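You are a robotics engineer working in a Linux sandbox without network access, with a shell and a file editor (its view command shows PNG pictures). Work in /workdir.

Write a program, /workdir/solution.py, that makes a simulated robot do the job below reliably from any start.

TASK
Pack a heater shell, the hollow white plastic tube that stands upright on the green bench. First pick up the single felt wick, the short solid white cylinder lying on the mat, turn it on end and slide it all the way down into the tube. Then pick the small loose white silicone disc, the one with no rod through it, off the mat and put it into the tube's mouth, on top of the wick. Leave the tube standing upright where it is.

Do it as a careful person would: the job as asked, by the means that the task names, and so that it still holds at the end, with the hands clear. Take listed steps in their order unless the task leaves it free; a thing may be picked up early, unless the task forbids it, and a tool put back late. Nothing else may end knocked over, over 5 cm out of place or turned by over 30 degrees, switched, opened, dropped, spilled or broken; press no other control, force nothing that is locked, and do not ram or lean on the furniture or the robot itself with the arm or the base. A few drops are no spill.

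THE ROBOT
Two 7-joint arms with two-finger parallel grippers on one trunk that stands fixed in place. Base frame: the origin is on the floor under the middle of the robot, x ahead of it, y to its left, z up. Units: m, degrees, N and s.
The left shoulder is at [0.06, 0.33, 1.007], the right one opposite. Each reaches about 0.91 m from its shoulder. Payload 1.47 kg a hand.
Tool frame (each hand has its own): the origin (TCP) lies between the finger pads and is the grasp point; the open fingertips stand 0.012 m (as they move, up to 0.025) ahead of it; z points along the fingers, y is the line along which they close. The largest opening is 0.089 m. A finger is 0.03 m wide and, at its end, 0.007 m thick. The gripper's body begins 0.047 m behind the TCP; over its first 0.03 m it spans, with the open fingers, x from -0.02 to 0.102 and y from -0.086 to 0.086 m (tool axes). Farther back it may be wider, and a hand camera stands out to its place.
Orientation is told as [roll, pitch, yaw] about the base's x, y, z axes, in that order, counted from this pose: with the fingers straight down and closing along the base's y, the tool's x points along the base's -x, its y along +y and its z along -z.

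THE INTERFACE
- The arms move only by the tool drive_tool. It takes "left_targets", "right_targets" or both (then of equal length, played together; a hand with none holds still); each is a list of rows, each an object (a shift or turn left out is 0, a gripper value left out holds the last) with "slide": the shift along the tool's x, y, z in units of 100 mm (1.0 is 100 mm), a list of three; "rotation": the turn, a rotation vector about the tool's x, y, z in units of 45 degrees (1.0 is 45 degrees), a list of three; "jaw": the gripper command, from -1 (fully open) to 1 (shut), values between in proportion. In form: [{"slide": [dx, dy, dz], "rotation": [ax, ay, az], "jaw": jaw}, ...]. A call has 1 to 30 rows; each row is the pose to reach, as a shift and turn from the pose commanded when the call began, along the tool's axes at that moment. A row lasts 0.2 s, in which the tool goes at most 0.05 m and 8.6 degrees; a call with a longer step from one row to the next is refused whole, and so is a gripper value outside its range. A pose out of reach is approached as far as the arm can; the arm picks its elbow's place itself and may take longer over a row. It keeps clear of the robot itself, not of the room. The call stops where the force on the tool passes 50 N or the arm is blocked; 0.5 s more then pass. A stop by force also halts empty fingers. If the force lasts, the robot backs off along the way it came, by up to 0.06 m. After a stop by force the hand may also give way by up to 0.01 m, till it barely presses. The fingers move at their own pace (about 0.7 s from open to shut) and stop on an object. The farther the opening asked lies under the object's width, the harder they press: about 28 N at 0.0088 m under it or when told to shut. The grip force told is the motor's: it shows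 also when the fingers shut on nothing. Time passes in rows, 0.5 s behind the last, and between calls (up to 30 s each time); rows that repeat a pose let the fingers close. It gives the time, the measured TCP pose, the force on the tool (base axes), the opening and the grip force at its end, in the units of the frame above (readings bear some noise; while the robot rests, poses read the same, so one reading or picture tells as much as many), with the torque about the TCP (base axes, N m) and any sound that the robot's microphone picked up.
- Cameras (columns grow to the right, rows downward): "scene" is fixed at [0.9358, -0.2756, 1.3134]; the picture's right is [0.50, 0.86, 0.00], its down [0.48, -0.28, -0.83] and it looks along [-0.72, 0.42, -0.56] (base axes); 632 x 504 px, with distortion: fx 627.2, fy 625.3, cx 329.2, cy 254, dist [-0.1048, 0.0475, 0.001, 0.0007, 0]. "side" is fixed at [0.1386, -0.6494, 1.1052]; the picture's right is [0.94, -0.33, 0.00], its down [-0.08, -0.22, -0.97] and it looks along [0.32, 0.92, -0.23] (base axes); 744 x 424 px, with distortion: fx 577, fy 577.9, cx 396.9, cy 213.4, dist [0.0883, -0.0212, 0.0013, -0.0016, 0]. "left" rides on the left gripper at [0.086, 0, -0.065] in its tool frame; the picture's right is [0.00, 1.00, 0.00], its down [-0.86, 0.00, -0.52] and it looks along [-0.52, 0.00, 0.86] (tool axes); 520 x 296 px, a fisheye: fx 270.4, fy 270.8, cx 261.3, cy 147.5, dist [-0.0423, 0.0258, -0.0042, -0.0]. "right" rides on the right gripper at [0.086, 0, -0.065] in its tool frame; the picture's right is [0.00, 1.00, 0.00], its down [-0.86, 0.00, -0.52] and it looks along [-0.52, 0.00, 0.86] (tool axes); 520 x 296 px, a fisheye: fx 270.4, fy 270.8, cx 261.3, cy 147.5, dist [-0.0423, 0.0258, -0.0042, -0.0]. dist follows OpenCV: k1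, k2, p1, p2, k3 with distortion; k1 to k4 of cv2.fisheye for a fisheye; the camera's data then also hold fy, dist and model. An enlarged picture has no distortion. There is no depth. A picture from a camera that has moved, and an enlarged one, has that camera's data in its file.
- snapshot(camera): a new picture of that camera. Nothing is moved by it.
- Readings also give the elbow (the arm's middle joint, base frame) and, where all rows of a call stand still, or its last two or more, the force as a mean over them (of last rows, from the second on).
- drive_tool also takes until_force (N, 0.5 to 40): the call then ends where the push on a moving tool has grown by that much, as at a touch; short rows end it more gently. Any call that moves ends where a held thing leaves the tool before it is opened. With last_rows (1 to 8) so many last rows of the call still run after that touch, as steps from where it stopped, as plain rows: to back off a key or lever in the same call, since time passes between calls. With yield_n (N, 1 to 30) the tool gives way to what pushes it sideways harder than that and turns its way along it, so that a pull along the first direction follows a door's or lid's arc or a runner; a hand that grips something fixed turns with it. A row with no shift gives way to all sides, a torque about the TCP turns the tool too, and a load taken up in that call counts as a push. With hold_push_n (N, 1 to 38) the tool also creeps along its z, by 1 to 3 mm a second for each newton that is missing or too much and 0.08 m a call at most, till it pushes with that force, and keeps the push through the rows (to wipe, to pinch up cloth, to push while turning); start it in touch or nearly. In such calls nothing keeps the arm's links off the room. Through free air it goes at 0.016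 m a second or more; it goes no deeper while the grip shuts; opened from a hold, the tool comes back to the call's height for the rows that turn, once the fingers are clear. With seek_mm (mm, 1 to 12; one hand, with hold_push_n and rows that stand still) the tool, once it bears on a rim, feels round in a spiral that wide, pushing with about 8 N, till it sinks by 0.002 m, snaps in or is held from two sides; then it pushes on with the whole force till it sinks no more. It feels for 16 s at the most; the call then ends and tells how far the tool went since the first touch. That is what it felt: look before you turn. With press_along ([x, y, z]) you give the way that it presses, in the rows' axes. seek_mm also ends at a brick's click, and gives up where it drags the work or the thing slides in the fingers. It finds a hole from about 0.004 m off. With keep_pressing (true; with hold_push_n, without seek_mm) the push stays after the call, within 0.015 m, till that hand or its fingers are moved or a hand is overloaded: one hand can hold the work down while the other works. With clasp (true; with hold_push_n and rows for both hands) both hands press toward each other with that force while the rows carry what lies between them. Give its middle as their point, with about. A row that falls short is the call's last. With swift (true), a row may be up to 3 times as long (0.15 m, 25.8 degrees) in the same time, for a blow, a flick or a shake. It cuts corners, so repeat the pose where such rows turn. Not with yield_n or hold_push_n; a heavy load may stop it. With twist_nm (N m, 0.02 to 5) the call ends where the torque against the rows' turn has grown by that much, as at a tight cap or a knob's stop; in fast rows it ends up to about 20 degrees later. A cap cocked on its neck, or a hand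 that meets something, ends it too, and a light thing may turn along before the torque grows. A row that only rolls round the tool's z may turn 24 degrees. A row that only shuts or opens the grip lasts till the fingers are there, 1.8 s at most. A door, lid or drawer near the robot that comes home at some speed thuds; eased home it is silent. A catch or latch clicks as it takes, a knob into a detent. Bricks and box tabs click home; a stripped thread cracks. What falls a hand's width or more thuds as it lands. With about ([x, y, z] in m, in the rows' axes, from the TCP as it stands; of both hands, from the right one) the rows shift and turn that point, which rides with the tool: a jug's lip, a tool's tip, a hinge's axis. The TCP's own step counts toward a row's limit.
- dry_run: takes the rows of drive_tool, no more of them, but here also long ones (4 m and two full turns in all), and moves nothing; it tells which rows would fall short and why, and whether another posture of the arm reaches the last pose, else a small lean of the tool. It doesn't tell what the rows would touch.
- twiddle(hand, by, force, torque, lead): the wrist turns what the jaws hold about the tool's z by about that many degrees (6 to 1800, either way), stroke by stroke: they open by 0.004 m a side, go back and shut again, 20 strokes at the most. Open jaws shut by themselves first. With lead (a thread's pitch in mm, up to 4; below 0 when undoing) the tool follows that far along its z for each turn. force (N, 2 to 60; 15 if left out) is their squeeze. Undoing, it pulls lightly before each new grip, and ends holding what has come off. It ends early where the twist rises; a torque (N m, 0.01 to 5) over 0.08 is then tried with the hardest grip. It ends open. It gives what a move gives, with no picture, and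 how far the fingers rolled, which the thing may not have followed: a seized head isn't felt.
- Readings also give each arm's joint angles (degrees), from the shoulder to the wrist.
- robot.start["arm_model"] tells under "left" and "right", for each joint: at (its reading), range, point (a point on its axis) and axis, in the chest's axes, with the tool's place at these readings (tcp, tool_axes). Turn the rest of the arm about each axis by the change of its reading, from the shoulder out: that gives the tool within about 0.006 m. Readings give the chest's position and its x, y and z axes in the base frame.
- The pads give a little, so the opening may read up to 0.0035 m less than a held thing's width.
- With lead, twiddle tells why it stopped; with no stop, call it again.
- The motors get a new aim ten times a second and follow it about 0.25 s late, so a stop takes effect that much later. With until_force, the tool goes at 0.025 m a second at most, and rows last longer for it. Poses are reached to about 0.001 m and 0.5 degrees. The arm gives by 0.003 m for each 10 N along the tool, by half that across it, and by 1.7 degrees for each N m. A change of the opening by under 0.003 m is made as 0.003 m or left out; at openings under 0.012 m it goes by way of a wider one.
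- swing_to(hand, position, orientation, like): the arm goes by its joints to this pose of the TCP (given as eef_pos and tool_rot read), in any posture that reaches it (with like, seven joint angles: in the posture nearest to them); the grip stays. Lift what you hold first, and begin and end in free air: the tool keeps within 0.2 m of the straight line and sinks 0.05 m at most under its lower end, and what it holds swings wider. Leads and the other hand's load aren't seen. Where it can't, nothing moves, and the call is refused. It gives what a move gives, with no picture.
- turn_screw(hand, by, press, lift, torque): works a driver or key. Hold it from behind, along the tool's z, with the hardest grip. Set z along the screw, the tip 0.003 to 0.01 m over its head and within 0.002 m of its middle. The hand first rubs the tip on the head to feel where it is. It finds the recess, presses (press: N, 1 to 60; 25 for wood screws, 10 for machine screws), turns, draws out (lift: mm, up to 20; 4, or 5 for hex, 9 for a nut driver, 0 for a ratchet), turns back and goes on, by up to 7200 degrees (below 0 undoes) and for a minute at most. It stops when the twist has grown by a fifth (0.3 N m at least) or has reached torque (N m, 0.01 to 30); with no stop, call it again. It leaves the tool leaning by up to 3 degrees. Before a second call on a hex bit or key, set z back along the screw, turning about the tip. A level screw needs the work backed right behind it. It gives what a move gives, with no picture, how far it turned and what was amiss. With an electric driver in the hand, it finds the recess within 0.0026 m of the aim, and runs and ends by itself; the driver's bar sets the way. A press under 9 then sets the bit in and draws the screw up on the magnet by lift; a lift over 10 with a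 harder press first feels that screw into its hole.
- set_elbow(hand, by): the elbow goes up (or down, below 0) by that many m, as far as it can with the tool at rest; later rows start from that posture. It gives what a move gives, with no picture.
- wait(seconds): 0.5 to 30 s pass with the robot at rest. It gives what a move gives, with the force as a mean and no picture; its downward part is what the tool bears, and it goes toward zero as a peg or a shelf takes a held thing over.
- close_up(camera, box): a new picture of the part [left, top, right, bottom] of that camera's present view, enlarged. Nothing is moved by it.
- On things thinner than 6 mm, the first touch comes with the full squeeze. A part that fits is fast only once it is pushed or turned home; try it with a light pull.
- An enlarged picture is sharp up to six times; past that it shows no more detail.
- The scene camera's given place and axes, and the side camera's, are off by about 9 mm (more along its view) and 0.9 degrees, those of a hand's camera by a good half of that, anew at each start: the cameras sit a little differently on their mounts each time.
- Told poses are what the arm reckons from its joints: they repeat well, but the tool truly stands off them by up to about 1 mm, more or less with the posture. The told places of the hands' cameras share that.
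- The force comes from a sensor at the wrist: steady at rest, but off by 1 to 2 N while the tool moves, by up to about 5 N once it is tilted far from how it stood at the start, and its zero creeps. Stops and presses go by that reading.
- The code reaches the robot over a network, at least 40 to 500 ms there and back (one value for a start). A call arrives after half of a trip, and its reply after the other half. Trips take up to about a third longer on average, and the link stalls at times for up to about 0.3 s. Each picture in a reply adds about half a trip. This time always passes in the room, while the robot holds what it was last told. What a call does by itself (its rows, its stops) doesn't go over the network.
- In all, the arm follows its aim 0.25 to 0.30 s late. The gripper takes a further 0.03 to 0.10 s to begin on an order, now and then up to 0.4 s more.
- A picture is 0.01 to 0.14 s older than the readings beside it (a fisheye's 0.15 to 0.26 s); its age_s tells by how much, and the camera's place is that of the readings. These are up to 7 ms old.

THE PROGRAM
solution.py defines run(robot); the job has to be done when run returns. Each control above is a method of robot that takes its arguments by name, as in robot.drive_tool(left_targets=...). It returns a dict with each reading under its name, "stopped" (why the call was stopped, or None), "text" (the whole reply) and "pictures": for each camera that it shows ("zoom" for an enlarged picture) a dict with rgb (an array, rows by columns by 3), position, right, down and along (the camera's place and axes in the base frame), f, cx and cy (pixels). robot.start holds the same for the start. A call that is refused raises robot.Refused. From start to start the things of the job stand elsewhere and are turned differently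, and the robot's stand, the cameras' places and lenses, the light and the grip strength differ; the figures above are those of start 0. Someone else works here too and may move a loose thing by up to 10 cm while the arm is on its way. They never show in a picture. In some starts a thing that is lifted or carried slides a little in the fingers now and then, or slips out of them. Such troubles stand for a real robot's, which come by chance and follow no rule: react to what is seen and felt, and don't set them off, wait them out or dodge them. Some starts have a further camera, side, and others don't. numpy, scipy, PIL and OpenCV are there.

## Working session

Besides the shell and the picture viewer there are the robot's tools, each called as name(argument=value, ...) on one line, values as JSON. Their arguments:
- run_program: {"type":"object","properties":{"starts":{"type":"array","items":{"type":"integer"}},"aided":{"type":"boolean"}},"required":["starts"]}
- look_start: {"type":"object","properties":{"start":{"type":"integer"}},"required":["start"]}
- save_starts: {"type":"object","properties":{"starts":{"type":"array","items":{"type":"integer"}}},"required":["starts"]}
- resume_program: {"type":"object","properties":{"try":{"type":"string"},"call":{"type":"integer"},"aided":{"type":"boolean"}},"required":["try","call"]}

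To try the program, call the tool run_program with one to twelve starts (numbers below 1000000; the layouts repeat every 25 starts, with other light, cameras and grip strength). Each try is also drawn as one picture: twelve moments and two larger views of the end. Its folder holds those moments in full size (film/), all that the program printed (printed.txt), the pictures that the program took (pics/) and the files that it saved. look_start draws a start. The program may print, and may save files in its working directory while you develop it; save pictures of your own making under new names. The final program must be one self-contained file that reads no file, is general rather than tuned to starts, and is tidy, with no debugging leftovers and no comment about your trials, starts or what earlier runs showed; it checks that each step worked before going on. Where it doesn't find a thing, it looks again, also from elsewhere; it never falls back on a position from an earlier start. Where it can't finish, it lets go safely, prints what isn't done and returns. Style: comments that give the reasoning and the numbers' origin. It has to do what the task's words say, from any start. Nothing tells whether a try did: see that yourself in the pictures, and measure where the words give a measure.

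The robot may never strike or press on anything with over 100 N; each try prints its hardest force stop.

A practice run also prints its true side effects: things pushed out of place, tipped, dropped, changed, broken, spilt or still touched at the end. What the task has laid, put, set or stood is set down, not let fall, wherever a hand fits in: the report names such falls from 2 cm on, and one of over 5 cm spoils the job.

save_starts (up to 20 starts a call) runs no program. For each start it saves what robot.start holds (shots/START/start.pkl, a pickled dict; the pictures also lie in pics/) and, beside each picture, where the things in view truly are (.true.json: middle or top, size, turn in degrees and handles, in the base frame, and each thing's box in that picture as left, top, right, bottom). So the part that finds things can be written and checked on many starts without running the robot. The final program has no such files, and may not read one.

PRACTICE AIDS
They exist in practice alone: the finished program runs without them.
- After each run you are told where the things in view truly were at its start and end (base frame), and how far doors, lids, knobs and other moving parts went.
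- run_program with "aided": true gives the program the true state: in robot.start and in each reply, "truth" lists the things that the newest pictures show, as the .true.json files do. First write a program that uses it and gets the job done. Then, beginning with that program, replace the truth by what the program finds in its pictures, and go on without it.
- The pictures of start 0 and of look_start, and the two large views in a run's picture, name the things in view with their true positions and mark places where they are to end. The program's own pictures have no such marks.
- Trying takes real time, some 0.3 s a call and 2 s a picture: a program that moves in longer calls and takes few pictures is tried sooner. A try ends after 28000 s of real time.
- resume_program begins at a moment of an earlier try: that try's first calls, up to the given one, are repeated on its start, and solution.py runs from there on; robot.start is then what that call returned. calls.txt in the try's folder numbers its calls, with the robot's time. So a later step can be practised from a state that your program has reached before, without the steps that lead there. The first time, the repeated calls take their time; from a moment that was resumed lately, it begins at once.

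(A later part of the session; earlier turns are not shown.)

```bash
cd /workdir && cat dev/p1_vision.py
```

```text
import cv2
import numpy as np
from scipy.ndimage import map_coordinates
from scipy.optimize import least_squares
from scipy.spatial.transform import Rotation

MM = 0.001
UP = np.array([0.0, 0.0, 1.0])
# The height of the bench, good enough for searching; before each grip the fingers feel for it.
BENCH = 0.75
# Blur and glare make a pale part look about this many pixels fatter on each side.
SWELL = 0.45


# ---------------------------------------------------------------- geometry

def unit(v):
    return v / np.linalg.norm(v, axis=-1, keepdims=True)


def turn(vector):
    return Rotation.from_rotvec(vector).as_matrix()


def turn_of(matrix):
    return Rotation.from_matrix(matrix).as_rotvec()


def heading(degrees):
    return np.array([np.cos(np.radians(degrees)), np.sin(np.radians(degrees)), 0.0])


def bearing(v):
    return np.degrees(np.arctan2(v[1], v[0]))


def wrap(degrees):
    return (degrees + 180.0) % 360.0 - 180.0


def angle_between(a, b):
    return np.degrees(np.arccos(np.clip(unit(a) @ unit(b), -1.0, 1.0)))


class Pose:
    """A place p and axes R (as columns). a * b is b, given in a's frame, seen from outside."""

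    def __init__(self, p, R=np.eye(3)):
        self.p, self.R = np.array(p, float), np.array(R, float)

    def __mul__(self, other):
        return Pose(self.at(other.p), self.R @ other.R)

    def at(self, local):
        return np.asarray(local) @ self.R.T + self.p

    def inverse(self):
        return Pose(-self.R.T @ self.p, self.R.T)

    def moved(self, shift=(0, 0, 0), rotation=(0, 0, 0)):
        return Pose(self.p + shift, turn(rotation) @ self.R)

    @property
    def axis(self):
        return self.R[:, 2]


def lying(place, degrees):
    """The pose of a cylinder on its side, its axis along that heading."""
    axis = heading(degrees)
    return Pose(place, np.c_[UP, np.cross(axis, UP), axis])


# ---------------------------------------------------------------- the parts

class Part:
    """A faceted round part about its z axis; rings are (radius, height) in mm."""

    def __init__(self, name, facets, rings, hole=0.0):
        self.name, self.facets, self.hole = name, facets, hole * MM
        a = np.arange(facets) * 2 * np.pi / facets
        self.rings = np.array([np.c_[r * np.cos(a), r * np.sin(a), z + 0 * a] for r, z in rings]) * MM
        self.radius = max(r for r, _ in rings) * MM
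        self.length = np.ptp([z for _, z in rings]) * MM
        self.corners = self.rings.reshape(-1, 3)

    def edges(self, view, pose):
        """The edges that show from this view, as rows of (start, end, sense, is_outline).

        Sense is +1 where the part's surface lies inside the edge and -1 round a hole."""
        hull = cv2.convexHull(view.project(pose.at(self.corners)).astype(np.float32), returnPoints=False)[:, 0]
        found = [(self.corners[i], self.corners[j], 1, True) for i, j in zip(hull, np.roll(hull, -1))]
        facing = unit(view.pose.p - pose.p) @ pose.axis
        if self.hole and abs(facing) > 0.35:
            ring = unit(self.rings[0][::2] * [1, 1, 0]) * self.hole + [0, 0, np.sign(facing) * self.length / 2]
            found += [(a, b, -1, False) for a, b in zip(ring, np.roll(ring, -1, 0))]
        return found


class Tube(Part):
    """Its origin is the middle of the mouth; both edges of the rim show from above."""

    def edges(self, view, pose):
        foot, outer, inner = self.rings
        found = [(a, b, 1, True) for a, b in zip(outer, np.roll(outer, -1, 0))]
        found += [(a, b, -1, True) for a, b in zip(inner, np.roll(inner, -1, 0))]
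        return found + [(a, b, 1, False) for a, b, _, _ in super().edges(view, pose) if min(a[2], b[2]) < 0]


# Sizes of the parts, measured in calibrated close-ups. Wick and disc have a 0.6 mm chamfer at both ends.
TUBE = Tube("tube", 18, [(10.5, -49.7), (10.5, 0.0), (9.5, 0.0)])
WICK = Part("wick", 20, [(8.05, -18.0), (8.6, -17.45), (8.6, 17.45), (8.05, 18.0)], hole=1.0)
DISC = Part("disc", 20, [(8.2, -2.7), (8.8, -2.05), (8.8, 2.05), (8.2, 2.7)], hole=1.0)


# ---------------------------------------------------------------- seeing

class View:
    """A picture with the pose of its camera (axes: right, down, along)."""

    def __init__(self, picture, pose):
        self.picture, self.pose = picture, pose
        self.rgb = np.asarray(picture["rgb"], np.float32)
        self.size = np.array(self.rgb.shape[1::-1])
        self.focal = np.array([picture["f"], picture.get("fy", picture["f"])])
        self.middle = np.array([picture["cx"], picture["cy"]])
        self.hidden = np.zeros(self.rgb.shape[:2], bool)

    def project(self, points):
        q = (np.asarray(points) - self.pose.p) @ self.pose.R
        flat, depth, k = q[..., :2], q[..., 2:], self.picture.get("dist")
        if k is None:
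            return flat / depth * self.focal + self.middle
        radius = np.linalg.norm(flat, axis=-1, keepdims=True) + 1e-12
        t = np.minimum(np.arctan2(radius, depth), 1.5)
        bent = t * (1 + k[0] * t ** 2 + k[1] * t ** 4 + k[2] * t ** 6 + k[3] * t ** 8)
        return flat / radius * bent * self.focal + self.middle

    def ray(self, pixel):
        """The line of sight through a pixel of an enlarged (undistorted) picture."""
        return unit(self.pose.R @ np.r_[(pixel - self.middle) / self.focal, 1.0])

    def inside(self, pixels, margin=0):
        return np.all((pixels >= margin) & (pixels < self.size - 1 - margin), axis=-1)

    def shows(self, pixels):
        return ~self.hidden[tuple(np.clip(np.round(pixels).astype(int), 0, self.size - 1).T[::-1])]

    def hide(self, *bodies, outside=False):
        """Rules out what lies behind convex bodies, given by their corners; or all but what lies within them."""
        mask = np.zeros(self.hidden.shape, np.uint8)
        for corners in bodies:
            cv2.fillConvexPoly(mask, cv2.convexHull(np.round(self.project(corners)).astype(np.int32)), 1)
        self.hidden |= cv2.dilate(mask ^ outside, np.ones((9, 9), np.uint8)) > 0
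        return self


class Marks:
    """Points along a part's edges, about every millimetre, with the edge's normal in the picture."""

    def __init__(self, view, part, pose):
        start, end, sense, main = (np.array(column) for column in zip(*part.edges(view, pose)))
        count = np.clip(np.round(np.linalg.norm(end - start, axis=1) / MM), 1, 16).astype(int)
        edge = np.repeat(np.arange(len(count)), count)
        share = np.concatenate([(np.arange(n) + 0.5) / n for n in count])
        self.local = start[edge] + (end - start)[edge] * share[:, None]
        self.main = main[edge]
        self.pixels = view.project(pose.at(self.local))
        self.along = unit(view.project(pose.at(end)) - view.project(pose.at(start)))[edge]
        normal = self.along @ [[0, -1], [1, 0]]
        # Normals point away from the part's surface: judged against a point on the axis just behind the edge.
        hub = self.local * [0, 0, 1]
        away = self.pixels - view.project(pose.at(hub))
        self.normal = normal * (np.sign(np.sum(normal * away, axis=1)) * sense[edge])[:, None]


def search(view, part, guesses, reach, level=True):
    """Slides the edges of each guessed pose over the picture by up to reach (m); returns the best pose.

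    With level, the part keeps its height, else its distance from the camera."""
    small = cv2.GaussianBlur(cv2.resize(view.rgb, None, fx=0.5, fy=0.5, interpolation=cv2.INTER_AREA), (0, 0), 0.9)
    gy, gx = np.gradient(small, axis=(0, 1))
    across = [np.linalg.norm(gx * np.cos(a) + gy * np.sin(a), axis=2) for a in np.arange(12) * np.pi / 12]
    # An edge counts by how far it runs the right way; it is capped, so that faint edges count nearly like strong ones.
    rating = [(across[b] - 0.5 * across[b - 6]) / (across[b] + 0.5 * across[b - 6] + 8.0) for b in range(12)]
    distance = np.linalg.norm(guesses[0].p - view.pose.p)
    span = int(reach / distance * view.focal[0] / 2) + 1
    shown = ~view.hidden[::2, ::2][:small.shape[0], :small.shape[1]]
    rating = [np.pad(r * shown, 2 * span) for r in rating]
    best = (-np.inf,)
    for pose in guesses:
        marks = Marks(view, part, pose)
        bins = np.round(np.arctan2(marks.normal[:, 1], marks.normal[:, 0]) * 12 / np.pi).astype(int) % 12
        corners = np.round((marks.pixels - 0.5) / 2).astype(int) + span
        total = np.zeros((2 * span + 1, 2 * span + 1), np.float32)
        for (u, v), b in zip(corners, bins):
            patch = rating[b][max(v, 0):v + 2 * span + 1, max(u, 0):u + 2 * span + 1]
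            if patch.shape == total.shape:
                total += patch
        v, u = np.unravel_index(total.argmax(), total.shape)
        best = max(best, (total[v, u] / len(bins), pose, 2.0 * (np.array([u, v]) - span)), key=lambda b: b[0])
    _, pose, shift = best
    ray, offset = view.ray(view.project(pose.p) + shift), pose.p - view.pose.p
    return Pose(view.pose.p + ray * (offset[2] / ray[2] if level else np.linalg.norm(offset)), pose.R)


def nearest_edges(view, smooth, marks, reach):
    """For each mark, how far along its normal the picture's edge lies (px), and that edge's contrast."""
    steps = np.arange(-reach - 1.5, reach + 1.51, 0.5)
    spots = (marks.pixels[:, None, None] + marks.normal[:, None, None] * steps[:, None, None]
             + marks.along[:, None, None] * np.array([-2.0, 0.0, 2.0])[:, None])
    profile = np.stack([map_coordinates(smooth[..., c], [spots[..., 1], spots[..., 0]], order=1, mode="nearest").mean(2)
                        for c in range(3)], -1)
    drop = profile[:, :-4] - profile[:, 4:]
    # The parts are mostly paler than what lies behind them, most of all in red; the other sense counts less.
    contrast = np.linalg.norm(drop, axis=2) / np.sqrt(3) * np.where(drop[..., 0] > 0, 1.0, 0.4)
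    steps, left, mid, right = steps[3:-3], contrast[:, :-2], contrast[:, 1:-1], contrast[:, 2:]
    peaks = np.where((mid >= left) & (mid > right), mid, 0.0)
    k = np.argmax(np.sqrt(peaks) * np.exp(-0.5 * (steps / reach) ** 2), axis=1)
    left, mid, right, peak = (a[np.arange(len(k)), k] for a in (left, mid, right, peaks))
    offset = steps[k] + 0.25 * np.clip((left - right) / np.minimum(left - 2 * mid + right, -1e-6), -1, 1)
    return offset, peak * view.inside(marks.pixels, 3)


def squashed(pose, way, share):
    """The pose with its part pressed to this share of its width along way."""
    return Pose(pose.p, (np.eye(3) + (share - 1) * np.outer(way, way)) @ pose.R)


class Fit:
    """A part's pose, fitted to the edges in an enlarged picture.

    What is known beforehand: the expected pose, the spread (m) of its place along the columns of frame,
    and that of its axis (degrees). pinch is (way, share) for a soft part that the jaws press flatter.
    support is the share of the main edges, hidden ones aside, that the picture bears out."""

    def __init__(self, view, part, start, expected=None, doubt=(5 * MM,) * 3, lean_doubt=5.0,
                 frame=np.eye(3), pinch=None):
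        self.view, self.part = view, part
        self.expected = expected or start
        self.way, self.share = pinch or (UP, 1.0)
        # Weights of what is known: place, axis, squash and swell.
        self.weights = 1 / np.r_[doubt, [np.radians(lean_doubt)] * 3, 0.05 if pinch else 1e-5, 0.2]
        self.frame = frame
        self.smooth = cv2.GaussianBlur(view.rgb, (0, 0), 0.7)
        rough = self.settle(start, self.share, (6, 4))
        # How the facets stand is unknown, so three turns within one facet are tried.
        tries = [self.settle(rough[1].moved(rotation=rough[1].axis * 2 * np.pi / part.facets * k / 3), rough[2], (3, 2.5, 2, 2))
                 for k in range(3)]
        _, self.pose, self.share, self.support, self.swell = max(tries, key=lambda t: t[0])

    def settle(self, pose, share, reaches):
        """Gauss-Newton with outliers played down, looking for edges ever nearer to the model's."""
        swell = SWELL
        for reach in reaches:
            marks = Marks(self.view, self.part, squashed(pose, self.way, share))
            offset, contrast = nearest_edges(self.view, self.smooth, marks, reach)
            seen = self.view.shows(marks.pixels)
            weight = np.clip((contrast - 2.5) / 10, 0, 1) * seen
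            target = marks.pixels + marks.normal * offset[:, None]

            def misfit(step):
                trial = pose.moved(step[:3], step[3:6])
                pixels = self.view.project(squashed(trial, self.way, share + step[6]).at(marks.local))
                known = np.r_[(trial.p - self.expected.p) @ self.frame, np.cross(self.expected.axis, trial.axis),
                              share + step[6] - self.share, swell + step[7] - SWELL]
                return np.r_[np.sum((pixels - target) * marks.normal, axis=1) + swell + step[7], known * self.weights]

            for _ in range(3):
                error = misfit(np.zeros(8))
                slope = np.array([misfit(step) - error for step in np.eye(8) * 1e-6]).T / 1e-6
                trust = np.r_[weight / 0.5 ** 2 / (1 + (error[:-8] / (0.25 * reach)) ** 2), np.ones(8)]
                damping = np.diag([0, 0, 0, 100, 100, 100, 0, 0])
                step = -np.linalg.solve(slope.T @ (slope * trust[:, None]) + damping, slope.T @ (trust * error))
                pose, share, swell = pose.moved(step[:3], step[3:6]), share + step[6], swell + step[7]
        error, counted = misfit(np.zeros(8))[:-8], marks.main & seen
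        support = np.sum((abs(error) < 0.9) & (contrast > 4) & counted) / max(counted.sum(), 1)
        return np.mean(weight * np.exp(-(error / 0.5) ** 2)), pose, share, support, swell


class Plan:
    """A wide picture laid flat on the bench, over all that the arms can reach."""

    CELL = 1.5 * MM
    CORNER = np.array([0.22, -0.5])
    SHAPE = (480, 668)

    def __init__(self, view):
        self.view = view
        pixels = view.project(self.place(np.stack(np.indices(self.SHAPE), -1))).astype(np.float32)
        rgb = cv2.GaussianBlur(cv2.remap(view.rgb, pixels[..., 0], pixels[..., 1], cv2.INTER_LINEAR), (0, 0), 1.0)
        red, green, blue = np.moveaxis(rgb, -1, 0)
        # Pale things stand out most in red; an opening wider than any of the parts gives their background.
        ground = cv2.morphologyEx(red, cv2.MORPH_OPEN, cv2.getStructuringElement(cv2.MORPH_ELLIPSE, (23, 23)))
        self.pale = (red - ground) * view.inside(pixels, 2)
        # The mat is green, but grey where it mirrors a lamp: so all counts that joins the green without an edge.
        steep = np.linalg.norm(np.gradient(rgb, axis=(0, 1)), axis=0).max(axis=2)
        calm = (cv2.blur(steep, (3, 3)) < 2.0 + 0.02 * green) & (blue < 1.4 * green) & (red < 1.2 * green) & (green > 25)
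        _, regions = cv2.connectedComponents(calm.astype(np.uint8), connectivity=4)
        greens = np.bincount(regions.ravel(), (green > 1.15 * red).ravel()) / np.bincount(regions.ravel())
        self.mat = calm & (greens[regions] > 0.4)

    @classmethod
    def cell(cls, points):
        cells = np.round((np.asarray(points)[..., :2] - cls.CORNER) / cls.CELL).astype(int)
        return tuple(np.moveaxis(np.clip(cells, 0, np.array(cls.SHAPE) - 1), -1, 0))

    @classmethod
    def place(cls, cells):
        xy = cells * cls.CELL + cls.CORNER
        return np.concatenate([xy, np.full(xy.shape[:-1] + (1,), BENCH)], -1)

    def blobs(self):
        """Pale patches on the mat: (place, width, length, contrast, how much of the surround is mat)."""
        peak = cv2.dilate(self.pale, np.ones((13, 13)))
        count, labels, stats, middles = cv2.connectedComponentsWithStats(((self.pale > 0.42 * peak) & (peak > 16)).astype(np.uint8))
        for k in range(1, count):
            left, top, width, height, area = stats[k]
            if not 30 <= area <= 1300:
                continue
            window = np.s_[max(top - 14, 0):top + height + 14, max(left - 14, 0):left + width + 14]
            patch = labels[window] == k
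            gap = cv2.distanceTransform((~patch).astype(np.uint8), cv2.DIST_L2, 3)
            surround = self.mat[window][(gap > 6) & (gap < 13)].mean()
            sides = np.sort(cv2.minAreaRect(np.argwhere(patch).astype(np.float32))[1]) + 1
            if surround > 0.3 and area > 0.45 * sides.prod():
                yield self.place(middles[k][::-1]), *(sides * self.CELL), self.pale[window][patch].max(), surround

    def candidates(self, height, length):
        """Where a pale thing of this height and length, about 19 mm wide, may be: (misfit, middle), the best first."""
        ranked = []
        for place, width, seen_length, contrast, surround in self.blobs():
            sight = place - self.view.pose.p
            # Seen at a slant, a thing's height is drawn out along the line of sight.
            wanted = length + height * np.linalg.norm(sight[:2]) / -sight[2] * (0.3 if length > height else 1.0)
            misfit = abs(np.log(width / (19 * MM))) + abs(np.log(seen_length / wanted)) + 0.5 * (1 - surround) + 30 / contrast
            ranked.append((misfit, place + sight * (height / 2) / sight[2]))
        return sorted(ranked, key=lambda r: r[0])
```

```bash
cd /workdir && cat dev/p2_hand.py
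```

```text
# ---------------------------------------------------------------- moving

FULL_OPENING = 0.0889
# The tool axes from which roll, pitch and yaw are counted.
TOOL_DOWN = np.diag([-1.0, 1.0, -1.0])
# At the openings used the fingertips stand 25 mm ahead of the TCP, and a finger is 30 mm wide.
TIP, HALF_FINGER = 25 * MM, 15 * MM
# Fingertips at this height pass over everything on the mat, the 50 mm tube included.
TRAVEL_HEIGHT = 0.10


class Trouble(Exception):
    """A step did not work. The job then looks at how things stand and tries again."""


def attitude(azimuth, lean):
    """Tool axes with the camera's side towards this heading; the fingers lean that way from straight down."""
    sin, cos = np.sin(np.radians(lean)), np.cos(np.radians(lean))
    x, z = heading(azimuth) * cos + UP * sin, heading(azimuth) * sin - UP * cos
    return np.c_[x, np.cross(z, x), z]


def placed(place, axes, local=(0, 0, TIP)):
    """The tool pose with these axes that brings a point of the tool to this place."""
    return Pose(place - axes @ local, axes)


def box(xs, ys, zs):
    return np.array([(x, y, z) for x in xs for y in ys for z in zs], float)


class Hand:
    def __init__(self, robot, name):
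        self.robot, self.name, self.readings = robot, name, robot.start
        self.side = 1 if name == "left" else -1
        self.shoulder = np.add(robot.start["chest position"], robot.start["arm_model"][name]["point"][0])
        self.lens = robot.start["pictures"][name]
        axes = Rotation.from_matrix(np.c_[self.lens["right"], self.lens["down"], self.lens["along"]]).as_matrix()
        # The camera's pose on the tool: as told at first, refined by calibration.
        self.mount = self.told_mount = self.tool.inverse() * Pose(self.lens["position"], axes)
        self.calibrated = False
        # Rows count from the commanded pose, which no reading tells, so it is kept track of here.
        self.aim = self.tool
        self.rested = True

    @property
    def tool(self):
        turned = Rotation.from_euler("xyz", self.readings[self.name + "_tool_rot"], degrees=True).as_matrix()
        return Pose(self.readings[self.name + "_eef_pos"], turned @ TOOL_DOWN)

    @property
    def width(self):
        return self.readings[self.name + "_width"]

    @property
    def squeeze(self):
        return self.readings[self.name + "_finger_force"]

    def holds(self, part):
        """Empty fingers reach the opening asked and press with nothing."""
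        return self.squeeze > 1.0 and self.width < 2 * part.radius + 1 * MM

    def outward(self, place):
        return bearing(place - self.shoulder)

    def angles(self, axes):
        """Azimuth and lean of these axes. The wrist cannot roll through the heading back to the shoulder."""
        ahead = -35.0 * self.side
        return np.array([ahead + wrap(bearing(axes[:, 1]) + 90 - ahead), np.degrees(np.arctan2(axes[2, 0], -axes[2, 2]))])

    def spare_reach(self, pose):
        """How much farther (m) the arm could reach than this pose; below zero it is out of reach.

        From the arm model: the wrist's bend lies 0.247 m behind the TCP and 0.076 m off the tool's axis,
        and at most 0.649 m from the shoulder. The wrist rolls 150 degrees either way without nearing its stop."""
        behind = pose.at([0, 0, -0.247]) - self.shoulder
        wrist = behind - 0.076 * unit(behind - pose.axis * (behind @ pose.axis))
        rolled = abs(self.angles(pose.R)[0] - self.outward(pose.p))
        return 0.649 - np.linalg.norm(wrist) if rolled < 150 else -1.0

    def drive(self, poses, **options):
        """Plays tool poses as rows. Returns why the robot stopped early, or None."""
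        self.rested = False
        # Twenty rows turn less than half a turn, so their rotation vectors do not flip.
        for first in range(0, len(poses), 20):
            steps = [self.aim.inverse() * pose for pose in poses[first:first + 20]]
            rows = [{"slide": (s.p / 0.1).tolist(), "rotation": (np.degrees(turn_of(s.R)) / 45).tolist()} for s in steps]
            self.readings = self.robot.drive_tool(**{self.name + "_targets": rows}, **options)
            aim, tool = self.aim * steps[-1], self.tool
            if self.readings["stopped"] or np.linalg.norm(tool.p - aim.p) > 4 * MM:
                self.aim = tool
                return self.readings["stopped"] or "the pose was not reached"
            # The tool lands some 0.35 mm about the commanded pose; a quarter of each miss corrects the bookkeeping.
            self.aim = aim.moved(0.25 * (tool.p - aim.p), 0.25 * turn_of(tool.R @ aim.R.T))
        return None

    def line(self, start, end, step=0.04):
        """Poses from start to end, at most step and 8 degrees apart (a row allows 0.05 m and 8.6)."""
        a, b = self.angles(start.R), self.angles(end.R)
        roll_a, roll_b = turn_of(attitude(*a).T @ start.R), turn_of(attitude(*b).T @ end.R)
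        turning = np.linalg.norm(b - a) + np.degrees(np.linalg.norm(roll_b - roll_a))
        count = int(max(np.linalg.norm(end.p - start.p) / step, turning / 8)) + 1
        return [Pose(start.p + (end.p - start.p) * s, attitude(*(a + (b - a) * s)) @ turn(roll_a + (roll_b - roll_a) * s))
                for s in np.arange(1, count + 1) / count]

    def follow(self, poses):
        stopped = self.drive(poses)
        if stopped:
            raise Trouble(f"the {self.name} arm stopped: {stopped}")

    def go(self, target, step=0.04):
        self.follow(self.line(self.aim, target, step))

    def travel(self, target):
        """Up, across and down again, so that nothing on the mat is brushed.

        Leaning far along the forearm's line stretches the wrist flat, where the arm may flip its posture;
        so the tool swivels with little lean."""
        start, end = (pose.moved(UP * max(BENCH + TRAVEL_HEIGHT - pose.at([0, 0, TIP])[2], 0)) for pose in (self.aim, target))
        stops = [self.aim, start, end, target]
        if abs(self.angles(start.R)[0] - self.angles(end.R)[0]) > 25:
            stops[2:2] = [placed(pose.at([0, 0, TIP]), attitude(*np.minimum(self.angles(pose.R), [np.inf, 20]))) for pose in (start, end)]
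        self.follow([pose for a, b in zip(stops, stops[1:]) for pose in self.line(a, b)])

    def straighten(self):
        """Takes up a plain posture, elbow on top and wrist untwisted, high over the near side of the bench."""
        outward = -25.0 * self.side
        home = Pose(self.shoulder + heading(outward) * 0.48, attitude(outward, 0))
        self.travel(home)
        angles = Rotation.from_matrix(home.R @ TOOL_DOWN).as_euler("xyz", degrees=True)
        self.readings = self.robot.swing_to(hand=self.name, position=home.p.tolist(), orientation=angles.tolist(),
                                            like=[outward, 5, 0, 110, 0, 70, 0])
        self.aim, self.rested = self.tool, False

    def park(self):
        self.travel(Pose([0.35, 0.40 * self.side, 1.10], attitude(-20 * self.side, 10)))

    def rest(self):
        """The joints creep for a moment after a move, and a picture is up to 0.26 s old."""
        if not self.rested:
            self.readings, self.rested = self.robot.wait(seconds=0.5), True

    def settle(self, target, tolerance, height_tolerance=np.inf):
        """Comes to within tolerance of the target. The joints stick and ignore steps under a millimetre,
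        so after a miss the tool comes down on it anew, rocking in ever smaller swings, which frees them."""
        self.go(target, step=0.01)
        for k in range(6):
            self.rest()
            miss = self.tool.at([0, 0, TIP]) - target.at([0, 0, TIP])
            note("settle", miss * 1000)
            if k == 5 or (np.linalg.norm(miss[:2]) < tolerance and abs(miss[2]) < height_tolerance):
                break
            swing = 2.5 * MM * heading(bearing(-miss) + 40 * (k % 3 - 1))
            self.follow([target.moved(swing * (-0.7) ** n + UP * 3 * MM * 0.5 ** n) for n in range(8)] + [target])

    def feel(self, target, step=1 * MM):
        """Goes towards the target in short rows. Returns whether it met something on the way.

        3 N is just over the force sensor's error while the tool moves."""
        return bool(self.drive(self.line(self.aim, target, step), until_force=3))

    def open(self, width):
        self.readings = self.robot.drive_tool(**{self.name + "_targets": [{"jaw": 1 - 2 * width / FULL_OPENING}]})

    def snapshot(self):
        self.rest()
        return View(self.robot.snapshot(camera=self.name)["pictures"][self.name], self.tool * self.mount)

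    def close_up(self, place, span):
        """An enlarged picture of span (m) about a place; a sixth of the picture's width is as sharp as it gets."""
        self.rest()
        wide = View(self.lens, self.tool * self.mount)
        half = np.clip(0.5 * span * wide.focal[0] / np.linalg.norm(place - wide.pose.p), wide.size[0] / 12, wide.size[1] / 2 - 1)
        middle = np.clip(wide.project(place), half + 0.5, wide.size - half - 0.5)
        reply = self.robot.close_up(camera=self.name, box=np.r_[middle - half, middle + half].tolist())
        return View(reply["pictures"]["zoom"], wide.pose)

    def fingers(self):
        """The corners of each finger's last 45 mm, where they stand now."""
        inner = self.width / 2
        return [self.tool.at(box((-HALF_FINGER, HALF_FINGER), (sign * inner, sign * (inner + 8 * MM)), (TIP, TIP - 45 * MM)))
                for sign in (1, -1)]
```

```bash
cd /workdir && cat dev/p3_job.py
```

```text
# ---------------------------------------------------------------- the job

# The finger's corner on the side away from the camera; the grips are laid out from it.
HEEL = np.array([-HALF_FINGER, 0.0, TIP])
# How far under the rim each part's top comes to rest: the bore is 48 mm deep, the wick 36 mm long, the disc 5 mm thick.
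SEAT = {WICK: 12 * MM, DISC: 6.6 * MM}
# The opening asked for a grip. It presses either soft part with 5 to 7 N, a hundred times its weight.
GRIP = {WICK: 12.2 * MM, DISC: 14 * MM}
ATTEMPTS = 6


def resting_poses(part, place):
    """The ways in which a part can rest on the bench there."""
    foot = np.r_[place[:2], BENCH]
    if part is TUBE:
        return [Pose(foot + UP * TUBE.length)]
    poses = [Pose(foot + UP * part.length / 2)]
    if part is WICK:
        poses += [lying(foot + UP * WICK.radius, degrees) for degrees in range(0, 180, 10)]
    return poses


def grips(part, pose):
    """Ways to grip a resting part: (drawback in mm of clearance, tool pose, the part's pose with its upper end as axis)."""
    foot = np.r_[pose.p[:2], BENCH]
    if abs(pose.axis[2]) < 0.5:
        # A lying wick is taken by its last 14 mm, so that 22 mm go into the tube before the fingers reach the rim.
        # The 7 degree lean keeps the wrist off the bench once the wick is on end; the fingers' low corner clears the mat by 1 mm.
        for azimuth in (bearing(pose.axis), bearing(-pose.axis)):
            place = foot + heading(azimuth) * (WICK.length / 2 - 14 * MM) + UP * (2 * HALF_FINGER * np.sin(np.radians(7)) + 1 * MM)
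            yield 0.0, placed(place, attitude(azimuth, -7), HEEL), lying(foot + UP * WICK.radius, azimuth)
        return
    # An upright part is taken near the heel, with the fingers leaning: only the heel comes near the bench
    # or the rim, the camera looks down steeply, and the arm reaches farther.
    back, height = (3 * MM, 1.5 * MM) if part is DISC else (5 * MM, WICK.length - 14 * MM)
    for lean, drawback in ((20, 0.0), (26, 3.0), (33, 8.0)):
        for azimuth in range(0, 360, 10):
            tool = placed(foot - heading(azimuth) * back + UP * height, attitude(azimuth, lean), HEEL)
            yield drawback, tool, Pose(foot + UP * part.length / 2)


def upright_lean(held):
    """The lean of the tool that stands a held part on end."""
    return np.degrees(np.arctan2(held.axis[0], -held.axis[2]))


def over_mouth(hand, part, held, rim, gap, back=0.0):
    """The tool pose that holds a part upright, its lower end gap over the rim, and drawn back from it by back."""
    lean = upright_lean(held)
    # A level tool straight out from the shoulder would stretch the wrist flat, where the arm flips its posture.
    azimuth = hand.outward(rim) + (55 if lean > 45 else 0)
    axes = attitude(azimuth, lean)
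    axes = turn(np.cross(axes @ held.axis, UP)) @ axes
    return placed(rim - heading(azimuth) * back + UP * (gap + part.length / 2), axes, held.p)


class Job:
    def __init__(self, robot):
        self.refused = robot.Refused
        self.hands = [Hand(robot, "right"), Hand(robot, "left")]
        self.hand = None
        # Where each part was last seen at rest; for the tube, the middle of its mouth.
        self.places = {}
        # While a part is held: its pose in the tool frame, and the tool pose that would put it back.
        self.held = self.put_back = None

    # -------- finding

    def use(self, hand):
        """One hand works at a time; the other waits high up beside its shoulder."""
        if hand is not self.hand:
            next(other for other in self.hands if other is not hand).park()
            self.hand = hand
            hand.straighten()

    def overlook(self, place):
        """Puts the camera 0.33 m over a place, which then lies in the part of the picture clear of the fingers."""
        hand = self.hand
        hand.travel(placed(np.r_[place[:2], BENCH + 0.33], attitude(hand.outward(place), 19), hand.mount.p))

    def measure(self, part, guesses, reach):
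        """Fits a resting part to a close-up; gives its pose, or None where the picture does not bear it out."""
        middle = guesses[0].p - UP * TUBE.length / 2 * (part is TUBE)
        view = self.hand.close_up(middle, max(part.length, 2 * part.radius) + 2 * reach)
        height_doubt = 1 * MM if self.hand.calibrated else 8 * MM
        fit = Fit(view, part, search(view, part, guesses, reach), doubt=(10 * MM, 10 * MM, height_doubt))
        note("measure", part.name, fit.pose.p * 1000, fit.pose.axis, fit.support)
        return fit.pose if fit.support > 0.72 else None

    def spot(self, part):
        """Looks for a part from where the hand is. Gives its pose or None, and the plan of the bench."""
        plan = Plan(self.hand.snapshot())
        camera = plan.view.pose.p
        sizes = {TUBE: [(TUBE.length, 2 * TUBE.radius)], DISC: [(DISC.length, 2 * DISC.radius)],
                 WICK: [(2 * WICK.radius, WICK.length), (WICK.length, 2 * WICK.radius)]}[part]
        tried = []
        for misfit, place in sorted((c for size in sizes for c in plan.candidates(*size)), key=lambda c: c[0]):
            if misfit > 1.3 or len(tried) == 5:
                break
            fresh = all(np.linalg.norm(np.cross(unit(place - camera), other - camera)) > 12 * MM for other in tried)
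            near = any(hand.spare_reach(placed(place, attitude(hand.outward(place), 33))) > -0.02 for hand in self.hands)
            if fresh and near:
                tried.append(place)
                pose = self.measure(part, resting_poses(part, place), 30 * MM if part is TUBE else 15 * MM)
                if pose:
                    self.places[part] = pose
                    return pose, plan
        return None, plan

    def find(self, part):
        """Looks where the part was last seen, then from lookouts over all of the bench that the hands reach.

        A picture covers some 0.2 m along the arm and 0.7 m across it."""
        hands = sorted(self.hands, key=lambda hand: hand is not self.hand)
        for hand in hands[:1] if self.held else hands:
            self.use(hand)
            last = [self.places.pop(part).p] if part in self.places else []
            for place in last + [hand.shoulder + heading(-25 * hand.side) * distance for distance in (0.66, 0.52, 0.80, 0.38)]:
                self.overlook(place)
                if self.spot(part)[0]:
                    return self.places[part]
        raise Trouble(f"the {part.name} is nowhere to be seen")

    def calibrate(self):
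        """The camera sits some 5 mm off its told place. Seen from five sides the tube has to come out
        in one spot and upright, which gives the camera's true pose on the tool, and the rim's place."""
        hand, seen, step = self.hand, [], np.zeros(6)
        hand.open(0.06)
        rim = self.places.pop(TUBE).p

        def misfit(x):
            mount = hand.told_mount * Pose(x[:3], turn(x[3:6]))
            errors = [x[:3] / (5 * MM), x[3:6] / np.radians(0.6), [(x[8] - BENCH - TUBE.length) / MM]]
            for tool, local in seen:
                camera = tool * mount
                # The rim is seen to 0.1 mm across the line of sight and 0.4 mm along it; the axis shows only at a slant.
                slant = np.linalg.norm(np.cross(unit(local.p), local.axis))
                errors += [(camera.at(local.p) - x[6:]) @ camera.R / (np.array([0.1, 0.1, 0.4]) * MM),
                           (camera.R @ local.axis)[:2] / np.radians(0.5 if slant > 0.2 else 5.0)]
            return np.concatenate(errors)

        for around, lean, height in ((0, 10, 0.06), (-55, 15, 0.03), (100, 10, 0.03), (55, 15, 0.03), (55, 40, 0.04)):
            pose = placed(rim + UP * height, attitude(hand.outward(rim) - around * hand.side, lean))
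            if hand.spare_reach(pose) < 5 * MM:
                continue
            hand.go(pose) if seen else hand.travel(pose)
            tube = self.measure(TUBE, [Pose(rim)], 15 * MM)
            if tube:
                seen.append((hand.tool, (hand.tool * hand.mount).inverse() * tube))
                solved = least_squares(misfit, np.r_[step, tube.p], x_scale=MM)
                step, rim = solved.x[:6], solved.x[6:]
                hand.mount = hand.told_mount * Pose(step[:3], turn(step[3:]))
        if len(seen) < 3 or abs(solved.fun).max() > 6:
            hand.mount = hand.told_mount
            raise Trouble("the views of the tube do not agree")
        note("calibrated", len(seen), step[:3] * 1000, np.degrees(step[3:]), rim * 1000, abs(solved.fun).max())
        hand.calibrated = True
        self.places[TUBE] = Pose(rim)

    # -------- picking

    def reachable_grips(self, hand, part, pose):
        """The grips that this hand can take and bring to the tube, as (drawback, tool pose)."""
        for drawback, tool, upright in grips(part, pose):
            over = over_mouth(hand, part, tool.inverse() * upright, self.places[TUBE].p, 20 * MM)
            spare = min(hand.spare_reach(p) for p in (tool, tool.moved(UP * TRAVEL_HEIGHT), over))
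            if spare > 8 * MM:
                swivel = abs(hand.angles(tool.R)[0] - hand.outward(tool.p))
                yield drawback + 0.03 * swivel + 0.3 * max(30 - spare / MM, 0), tool

    def roomiest_grip(self, part, pose, plan, opening):
        """The grip whose low parts keep farthest from everything else; the tube, which tips easily, counts most."""
        cells = Plan.place(np.stack(np.indices(Plan.SHAPE), -1))
        # What is not mat counts as a thing as high as the tube, bar specks, and the part itself with its blur.
        own = np.linalg.norm((cells - pose.p)[..., :2], axis=-1) < max(part.length / 2, part.radius) + 10 * MM
        taken = cv2.morphologyEx((~plan.mat & ~own).astype(np.uint8), cv2.MORPH_OPEN, np.ones((4, 4), np.uint8))
        room = (cv2.distanceTransform(1 - taken, cv2.DIST_L2, 5) - cv2.distanceTransform(taken, cv2.DIST_L2, 5)) * Plan.CELL
        # The fingertips, the knuckles above them, and the camera.
        half = opening / 2
        points = np.concatenate([box((-HALF_FINGER, 0, HALF_FINGER), (-half - out, -half, half, half + out), (z,))
                                 for out, z in ((8 * MM, TIP), (16 * MM, 0.005), (28 * MM, -0.02))]
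                                + [box((0.06, 0.08, 0.102), (-0.02, 0, 0.02), (-0.047,))])

        def cost(option):
            drawback, tool = option
            spots = tool.at(points)
            above = spots[:, 2] - BENCH - TUBE.length - 3 * MM
            to_tube = np.linalg.norm((spots - self.places[TUBE].p)[:, :2], axis=1) - TUBE.radius
            others, tube = (np.maximum(gap, above).min() / MM for gap in (room[Plan.cell(spots)], to_tube))
            return drawback - min(others, 15) - 3 * min(tube, 15)

        options = list(self.reachable_grips(self.hand, part, pose))
        if not options:
            raise Trouble(f"the {part.name} has been moved out of this hand's reach")
        note("grip", self.hand.name, self.hand.angles(min(options, key=cost)[1].R), 60 + cost(min(options, key=cost)))
        return min(options, key=cost)[1]

    def grip_anew(self, part, tool, reach):
        """Measures the part once more. Gives the grip that is most like tool, and the part's pose."""
        seen = self.measure(part, [self.places[part]], reach)
        if not seen:
            raise Trouble(f"the {part.name} has been moved")
        self.places[part] = seen
        return min(grips(part, seen), key=lambda grip: np.linalg.norm(grip[1].R - tool.R))[1:]

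    def feel_bench(self, tool):
        """Touches the bench beside the part; gives its height over BENCH, as this arm reckons it here."""
        hand = self.hand
        gap = tool.at([HEEL * [-1, 1, 1], HEEL])[:, 2].min() - BENCH
        if gap > 5 * MM:
            return 0.0
        if hand.feel(tool.moved(UP * 8 * MM), step=5 * MM) or not hand.feel(tool.moved(-UP * (gap + 4 * MM))):
            raise Trouble("the fingers did not come down on the bench")
        hand.rest()
        # After a touch the tool still presses a little, for which the arm gives some 0.2 mm.
        floor = hand.tool.p[2] - tool.p[2] + gap - 0.2 * MM
        note("floor", floor * 1000)
        if floor > 2.5 * MM:
            raise Trouble("the fingers came down on something")
        return floor

    def pick(self, part):
        if TUBE not in self.places:
            self.find(TUBE)
        pose = self.find(part)
        able = [hand for hand in self.hands if list(self.reachable_grips(hand, part, pose))]
        if not able:
            raise Trouble(f"the {part.name} is out of reach")
        hand = able[0]
        self.use(hand)
        if not hand.calibrated:
            self.calibrate()
        hand.straighten()
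        self.overlook(pose.p)
        pose, plan = self.spot(part)
        if not pose:
            raise Trouble(f"the {part.name} is gone")
        opening = 2 * part.radius + 12 * MM
        tool = self.roomiest_grip(part, pose, plan, opening)
        hand.open(opening)
        # It may have been moved meanwhile, so it is measured again from just above, and once more between the fingers.
        hand.travel(tool.moved(UP * 0.035))
        tool, _ = self.grip_anew(part, tool, 12 * MM)
        floor = UP * self.feel_bench(tool)
        hand.go(tool.moved(floor + UP * 3 * MM))
        tool, pose = self.grip_anew(part, tool, 5 * MM)
        hand.settle(tool.moved(floor), 0.7 * MM, 0.5 * MM)
        hand.open(GRIP[part])
        note("gripped", hand.width * 1000, hand.squeeze)
        if not hand.holds(part):
            raise Trouble(f"the fingers missed the {part.name}")
        # The fingers centre the part between them and square it up.
        held = hand.tool.inverse() * pose.moved(floor)
        self.held = Pose(held.p * [1, 0, 1], turn(np.cross(held.axis, unit(held.axis * [1, 0, 1]))) @ held.R)
        self.put_back = hand.aim
        note("held", self.held.p * 1000, upright_lean(self.held))
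        hand.follow(hand.line(hand.aim, hand.aim.moved(UP * 0.02), step=0.01))

    def see_held(self, part):
        """Measures how the part sits in the fingers now. It can slide along them and turn about their closing line."""
        hand = self.hand
        hand.rest()
        if not hand.holds(part):
            raise Trouble(f"the {part.name} has slipped out")
        expected, across = hand.tool * self.held, hand.tool.R[:, 1]
        view = hand.close_up(expected.p, max(part.length, 2 * part.radius) + 16 * MM).hide(*hand.fingers())
        share = min(1.0, hand.width / (2 * part.radius))
        guesses = [squashed(expected.moved(rotation=across * np.radians(a)), across, share) for a in (0, -7, 7, -14, 14)]
        start = squashed(search(view, part, guesses, 7 * MM, level=False), across, 1 / share)
        fit = Fit(view, part, start, expected, (3 * MM,) * 3, 8.0, pinch=(across, share))
        note("in hand", (hand.tool.inverse() * fit.pose).p * 1000, upright_lean(hand.tool.inverse() * fit.pose), fit.support, fit.share, fit.swell)
        if fit.support < 0.6:
            raise Trouble(f"it does not show how the {part.name} sits in the fingers")
        self.held = hand.tool.inverse() * fit.pose
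        # Beyond level, the wrist would come down on the bench.
        if not 0 < upright_lean(self.held) < 89:
            raise Trouble(f"the {part.name} has turned too far in the fingers")

    # -------- inserting

    def see_rim(self, part, reach):
        """Measures the tube's mouth past the fingers and the held part. Returns whether the tube is there."""
        hand, rim = self.hand, self.places[TUBE]
        view = hand.close_up(rim.p - UP * 0.015, 0.055 + reach).hide(*hand.fingers(), (hand.tool * self.held).at(part.corners))
        start = search(view, TUBE, [rim.moved(UP * rise * MM) for rise in (0, -1.5, 1.5)], reach)
        fit = Fit(view, TUBE, start, rim, (5 * MM, 5 * MM, 1 * MM), 1.0)
        note("rim", (fit.pose.p - rim.p) * 1000, fit.support, "part at", ((hand.tool * self.held).p - fit.pose.p - UP * part.length / 2) * 1000)
        if fit.support > 0.6:
            self.places[TUBE] = Pose(fit.pose.p)
        return fit.support > 0.6

    def insert(self, part):
        hand = self.hand

        def over(gap, back=0.0):
            return over_mouth(hand, part, self.held, self.places[TUBE].p, gap, back)

        # From some way back the tube and the part both show whole, against the mat.
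        for last_try in (False, False, True):
            hand.travel(over(0.018, 0.10 if upright_lean(self.held) > 45 else 0.05))
            self.see_held(part)
            if self.see_rim(part, 15 * MM):
                break
            if last_try:
                raise Trouble("the tube does not show from the hand")
            self.find(TUBE)
        hand.go(over(0.018))
        for _ in range(3):
            # Part and rim are measured from one pose, so that the errors of arm and camera drop out.
            hand.go(over(0.012))
            self.see_held(part)
            if not self.see_rim(part, 3 * MM):
                raise Trouble("the tube's mouth does not show")
            # The bore leaves 0.6 mm all round, and the chamfer as much again.
            for _ in range(3):
                hand.settle(over(0.003), 0.35 * MM)
                self.see_held(part)
                if np.linalg.norm((hand.tool.p - over(0.003).p)[:2]) < 0.5 * MM:
                    break
            # Down until the fingers meet the rim; a touch well before that is the part standing on it.
            lowest = np.concatenate(hand.fingers())[:, 2].min() - self.places[TUBE].p[2] - (hand.tool.p - over(0).p)[2]
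            touched = hand.feel(over(-lowest - 1 * MM))
            hand.rest()
            entered = (over(0).p - hand.tool.p)[2]
            note("entered", entered * 1000, "of", lowest * 1000, touched, (hand.tool.p - over(0).p)[:2] * 1000, hand.readings[hand.name + "_joint angles"])
            if part is DISC:
                self.see_held(part)
            if entered > lowest - 1 * MM and hand.holds(part):
                hand.open(2 * part.radius + 8 * MM)
                self.held = None
                del self.places[part]
                hand.go(hand.aim.moved(UP * 0.03), step=0.01)
                return
        raise Trouble(f"the {part.name} does not go in")

    def seated(self, part):
        """Looks into the mouth at a slant, from up to three sides: does the part lie level at its proper depth?"""
        hand = self.hand
        hand.open(0.06)
        for around in (55, 0, -55):
            rim = self.places[TUBE].p
            hand.travel(placed(rim + UP * 0.05, attitude(hand.outward(rim) - around * hand.side, 8)))
            tube = self.measure(TUBE, [Pose(rim)], 10 * MM) or self.find(TUBE)
            self.places[TUBE] = Pose(tube.p)
            view = hand.close_up(tube.p, 0.03).hide(tube.at(TUBE.rings[2]), outside=True)
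            expected = Pose(tube.p - UP * (SEAT[part] + part.length / 2))
            fit = Fit(view, part, search(view, part, [expected], 1 * MM), expected, (0.5 * MM, 0.5 * MM, 2 * MM), 3.0)
            note("seated", part.name, (fit.pose.p - expected.p) * 1000, angle_between(fit.pose.axis, UP), fit.support)
            if fit.support > 0.6 and np.linalg.norm(fit.pose.p - expected.p) < 2.5 * MM and angle_between(fit.pose.axis, UP) < 8:
                return True
        return False

    # -------- putting it together

    def recover(self, part):
        """Sets down what is still held where it was taken, and draws the hand up."""
        hand = self.hand
        if self.held and hand.holds(part):
            hand.travel(self.put_back.moved(UP * 0.02))
            hand.feel(self.put_back.moved(-UP * 2 * MM), step=2 * MM)
            hand.open(2 * part.radius + 12 * MM)
        self.held = None
        hand.travel(hand.aim.moved(UP * max(BENCH + TRAVEL_HEIGHT - hand.aim.at([0, 0, TIP])[2], 0)))

    def pack(self, part):
        """Puts one part into the tube. Returns whether it was then seen in its place."""
        carried, failed = False, False
        for _ in range(ATTEMPTS):
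            try:
                if failed:
                    self.recover(part)
                # A part that has slipped out over the mouth may well have gone in.
                if carried and self.seated(part):
                    return True
                self.pick(part)
                carried = True
                self.insert(part)
                failed = False
            except (Trouble, self.refused) as trouble:
                print(f"While packing the {part.name}: {trouble}")
                failed = True
        return False


def run(robot):
    job = Job(robot)
    for part in (WICK, DISC):
        if not job.pack(part):
            print(f"Not done: the {part.name} is not seen in its place in the tube.")
            job.recover(part)
            break
    else:
        print("Done: the wick is at the bottom of the tube and the disc lies on it.")
    job.hand.park()
```

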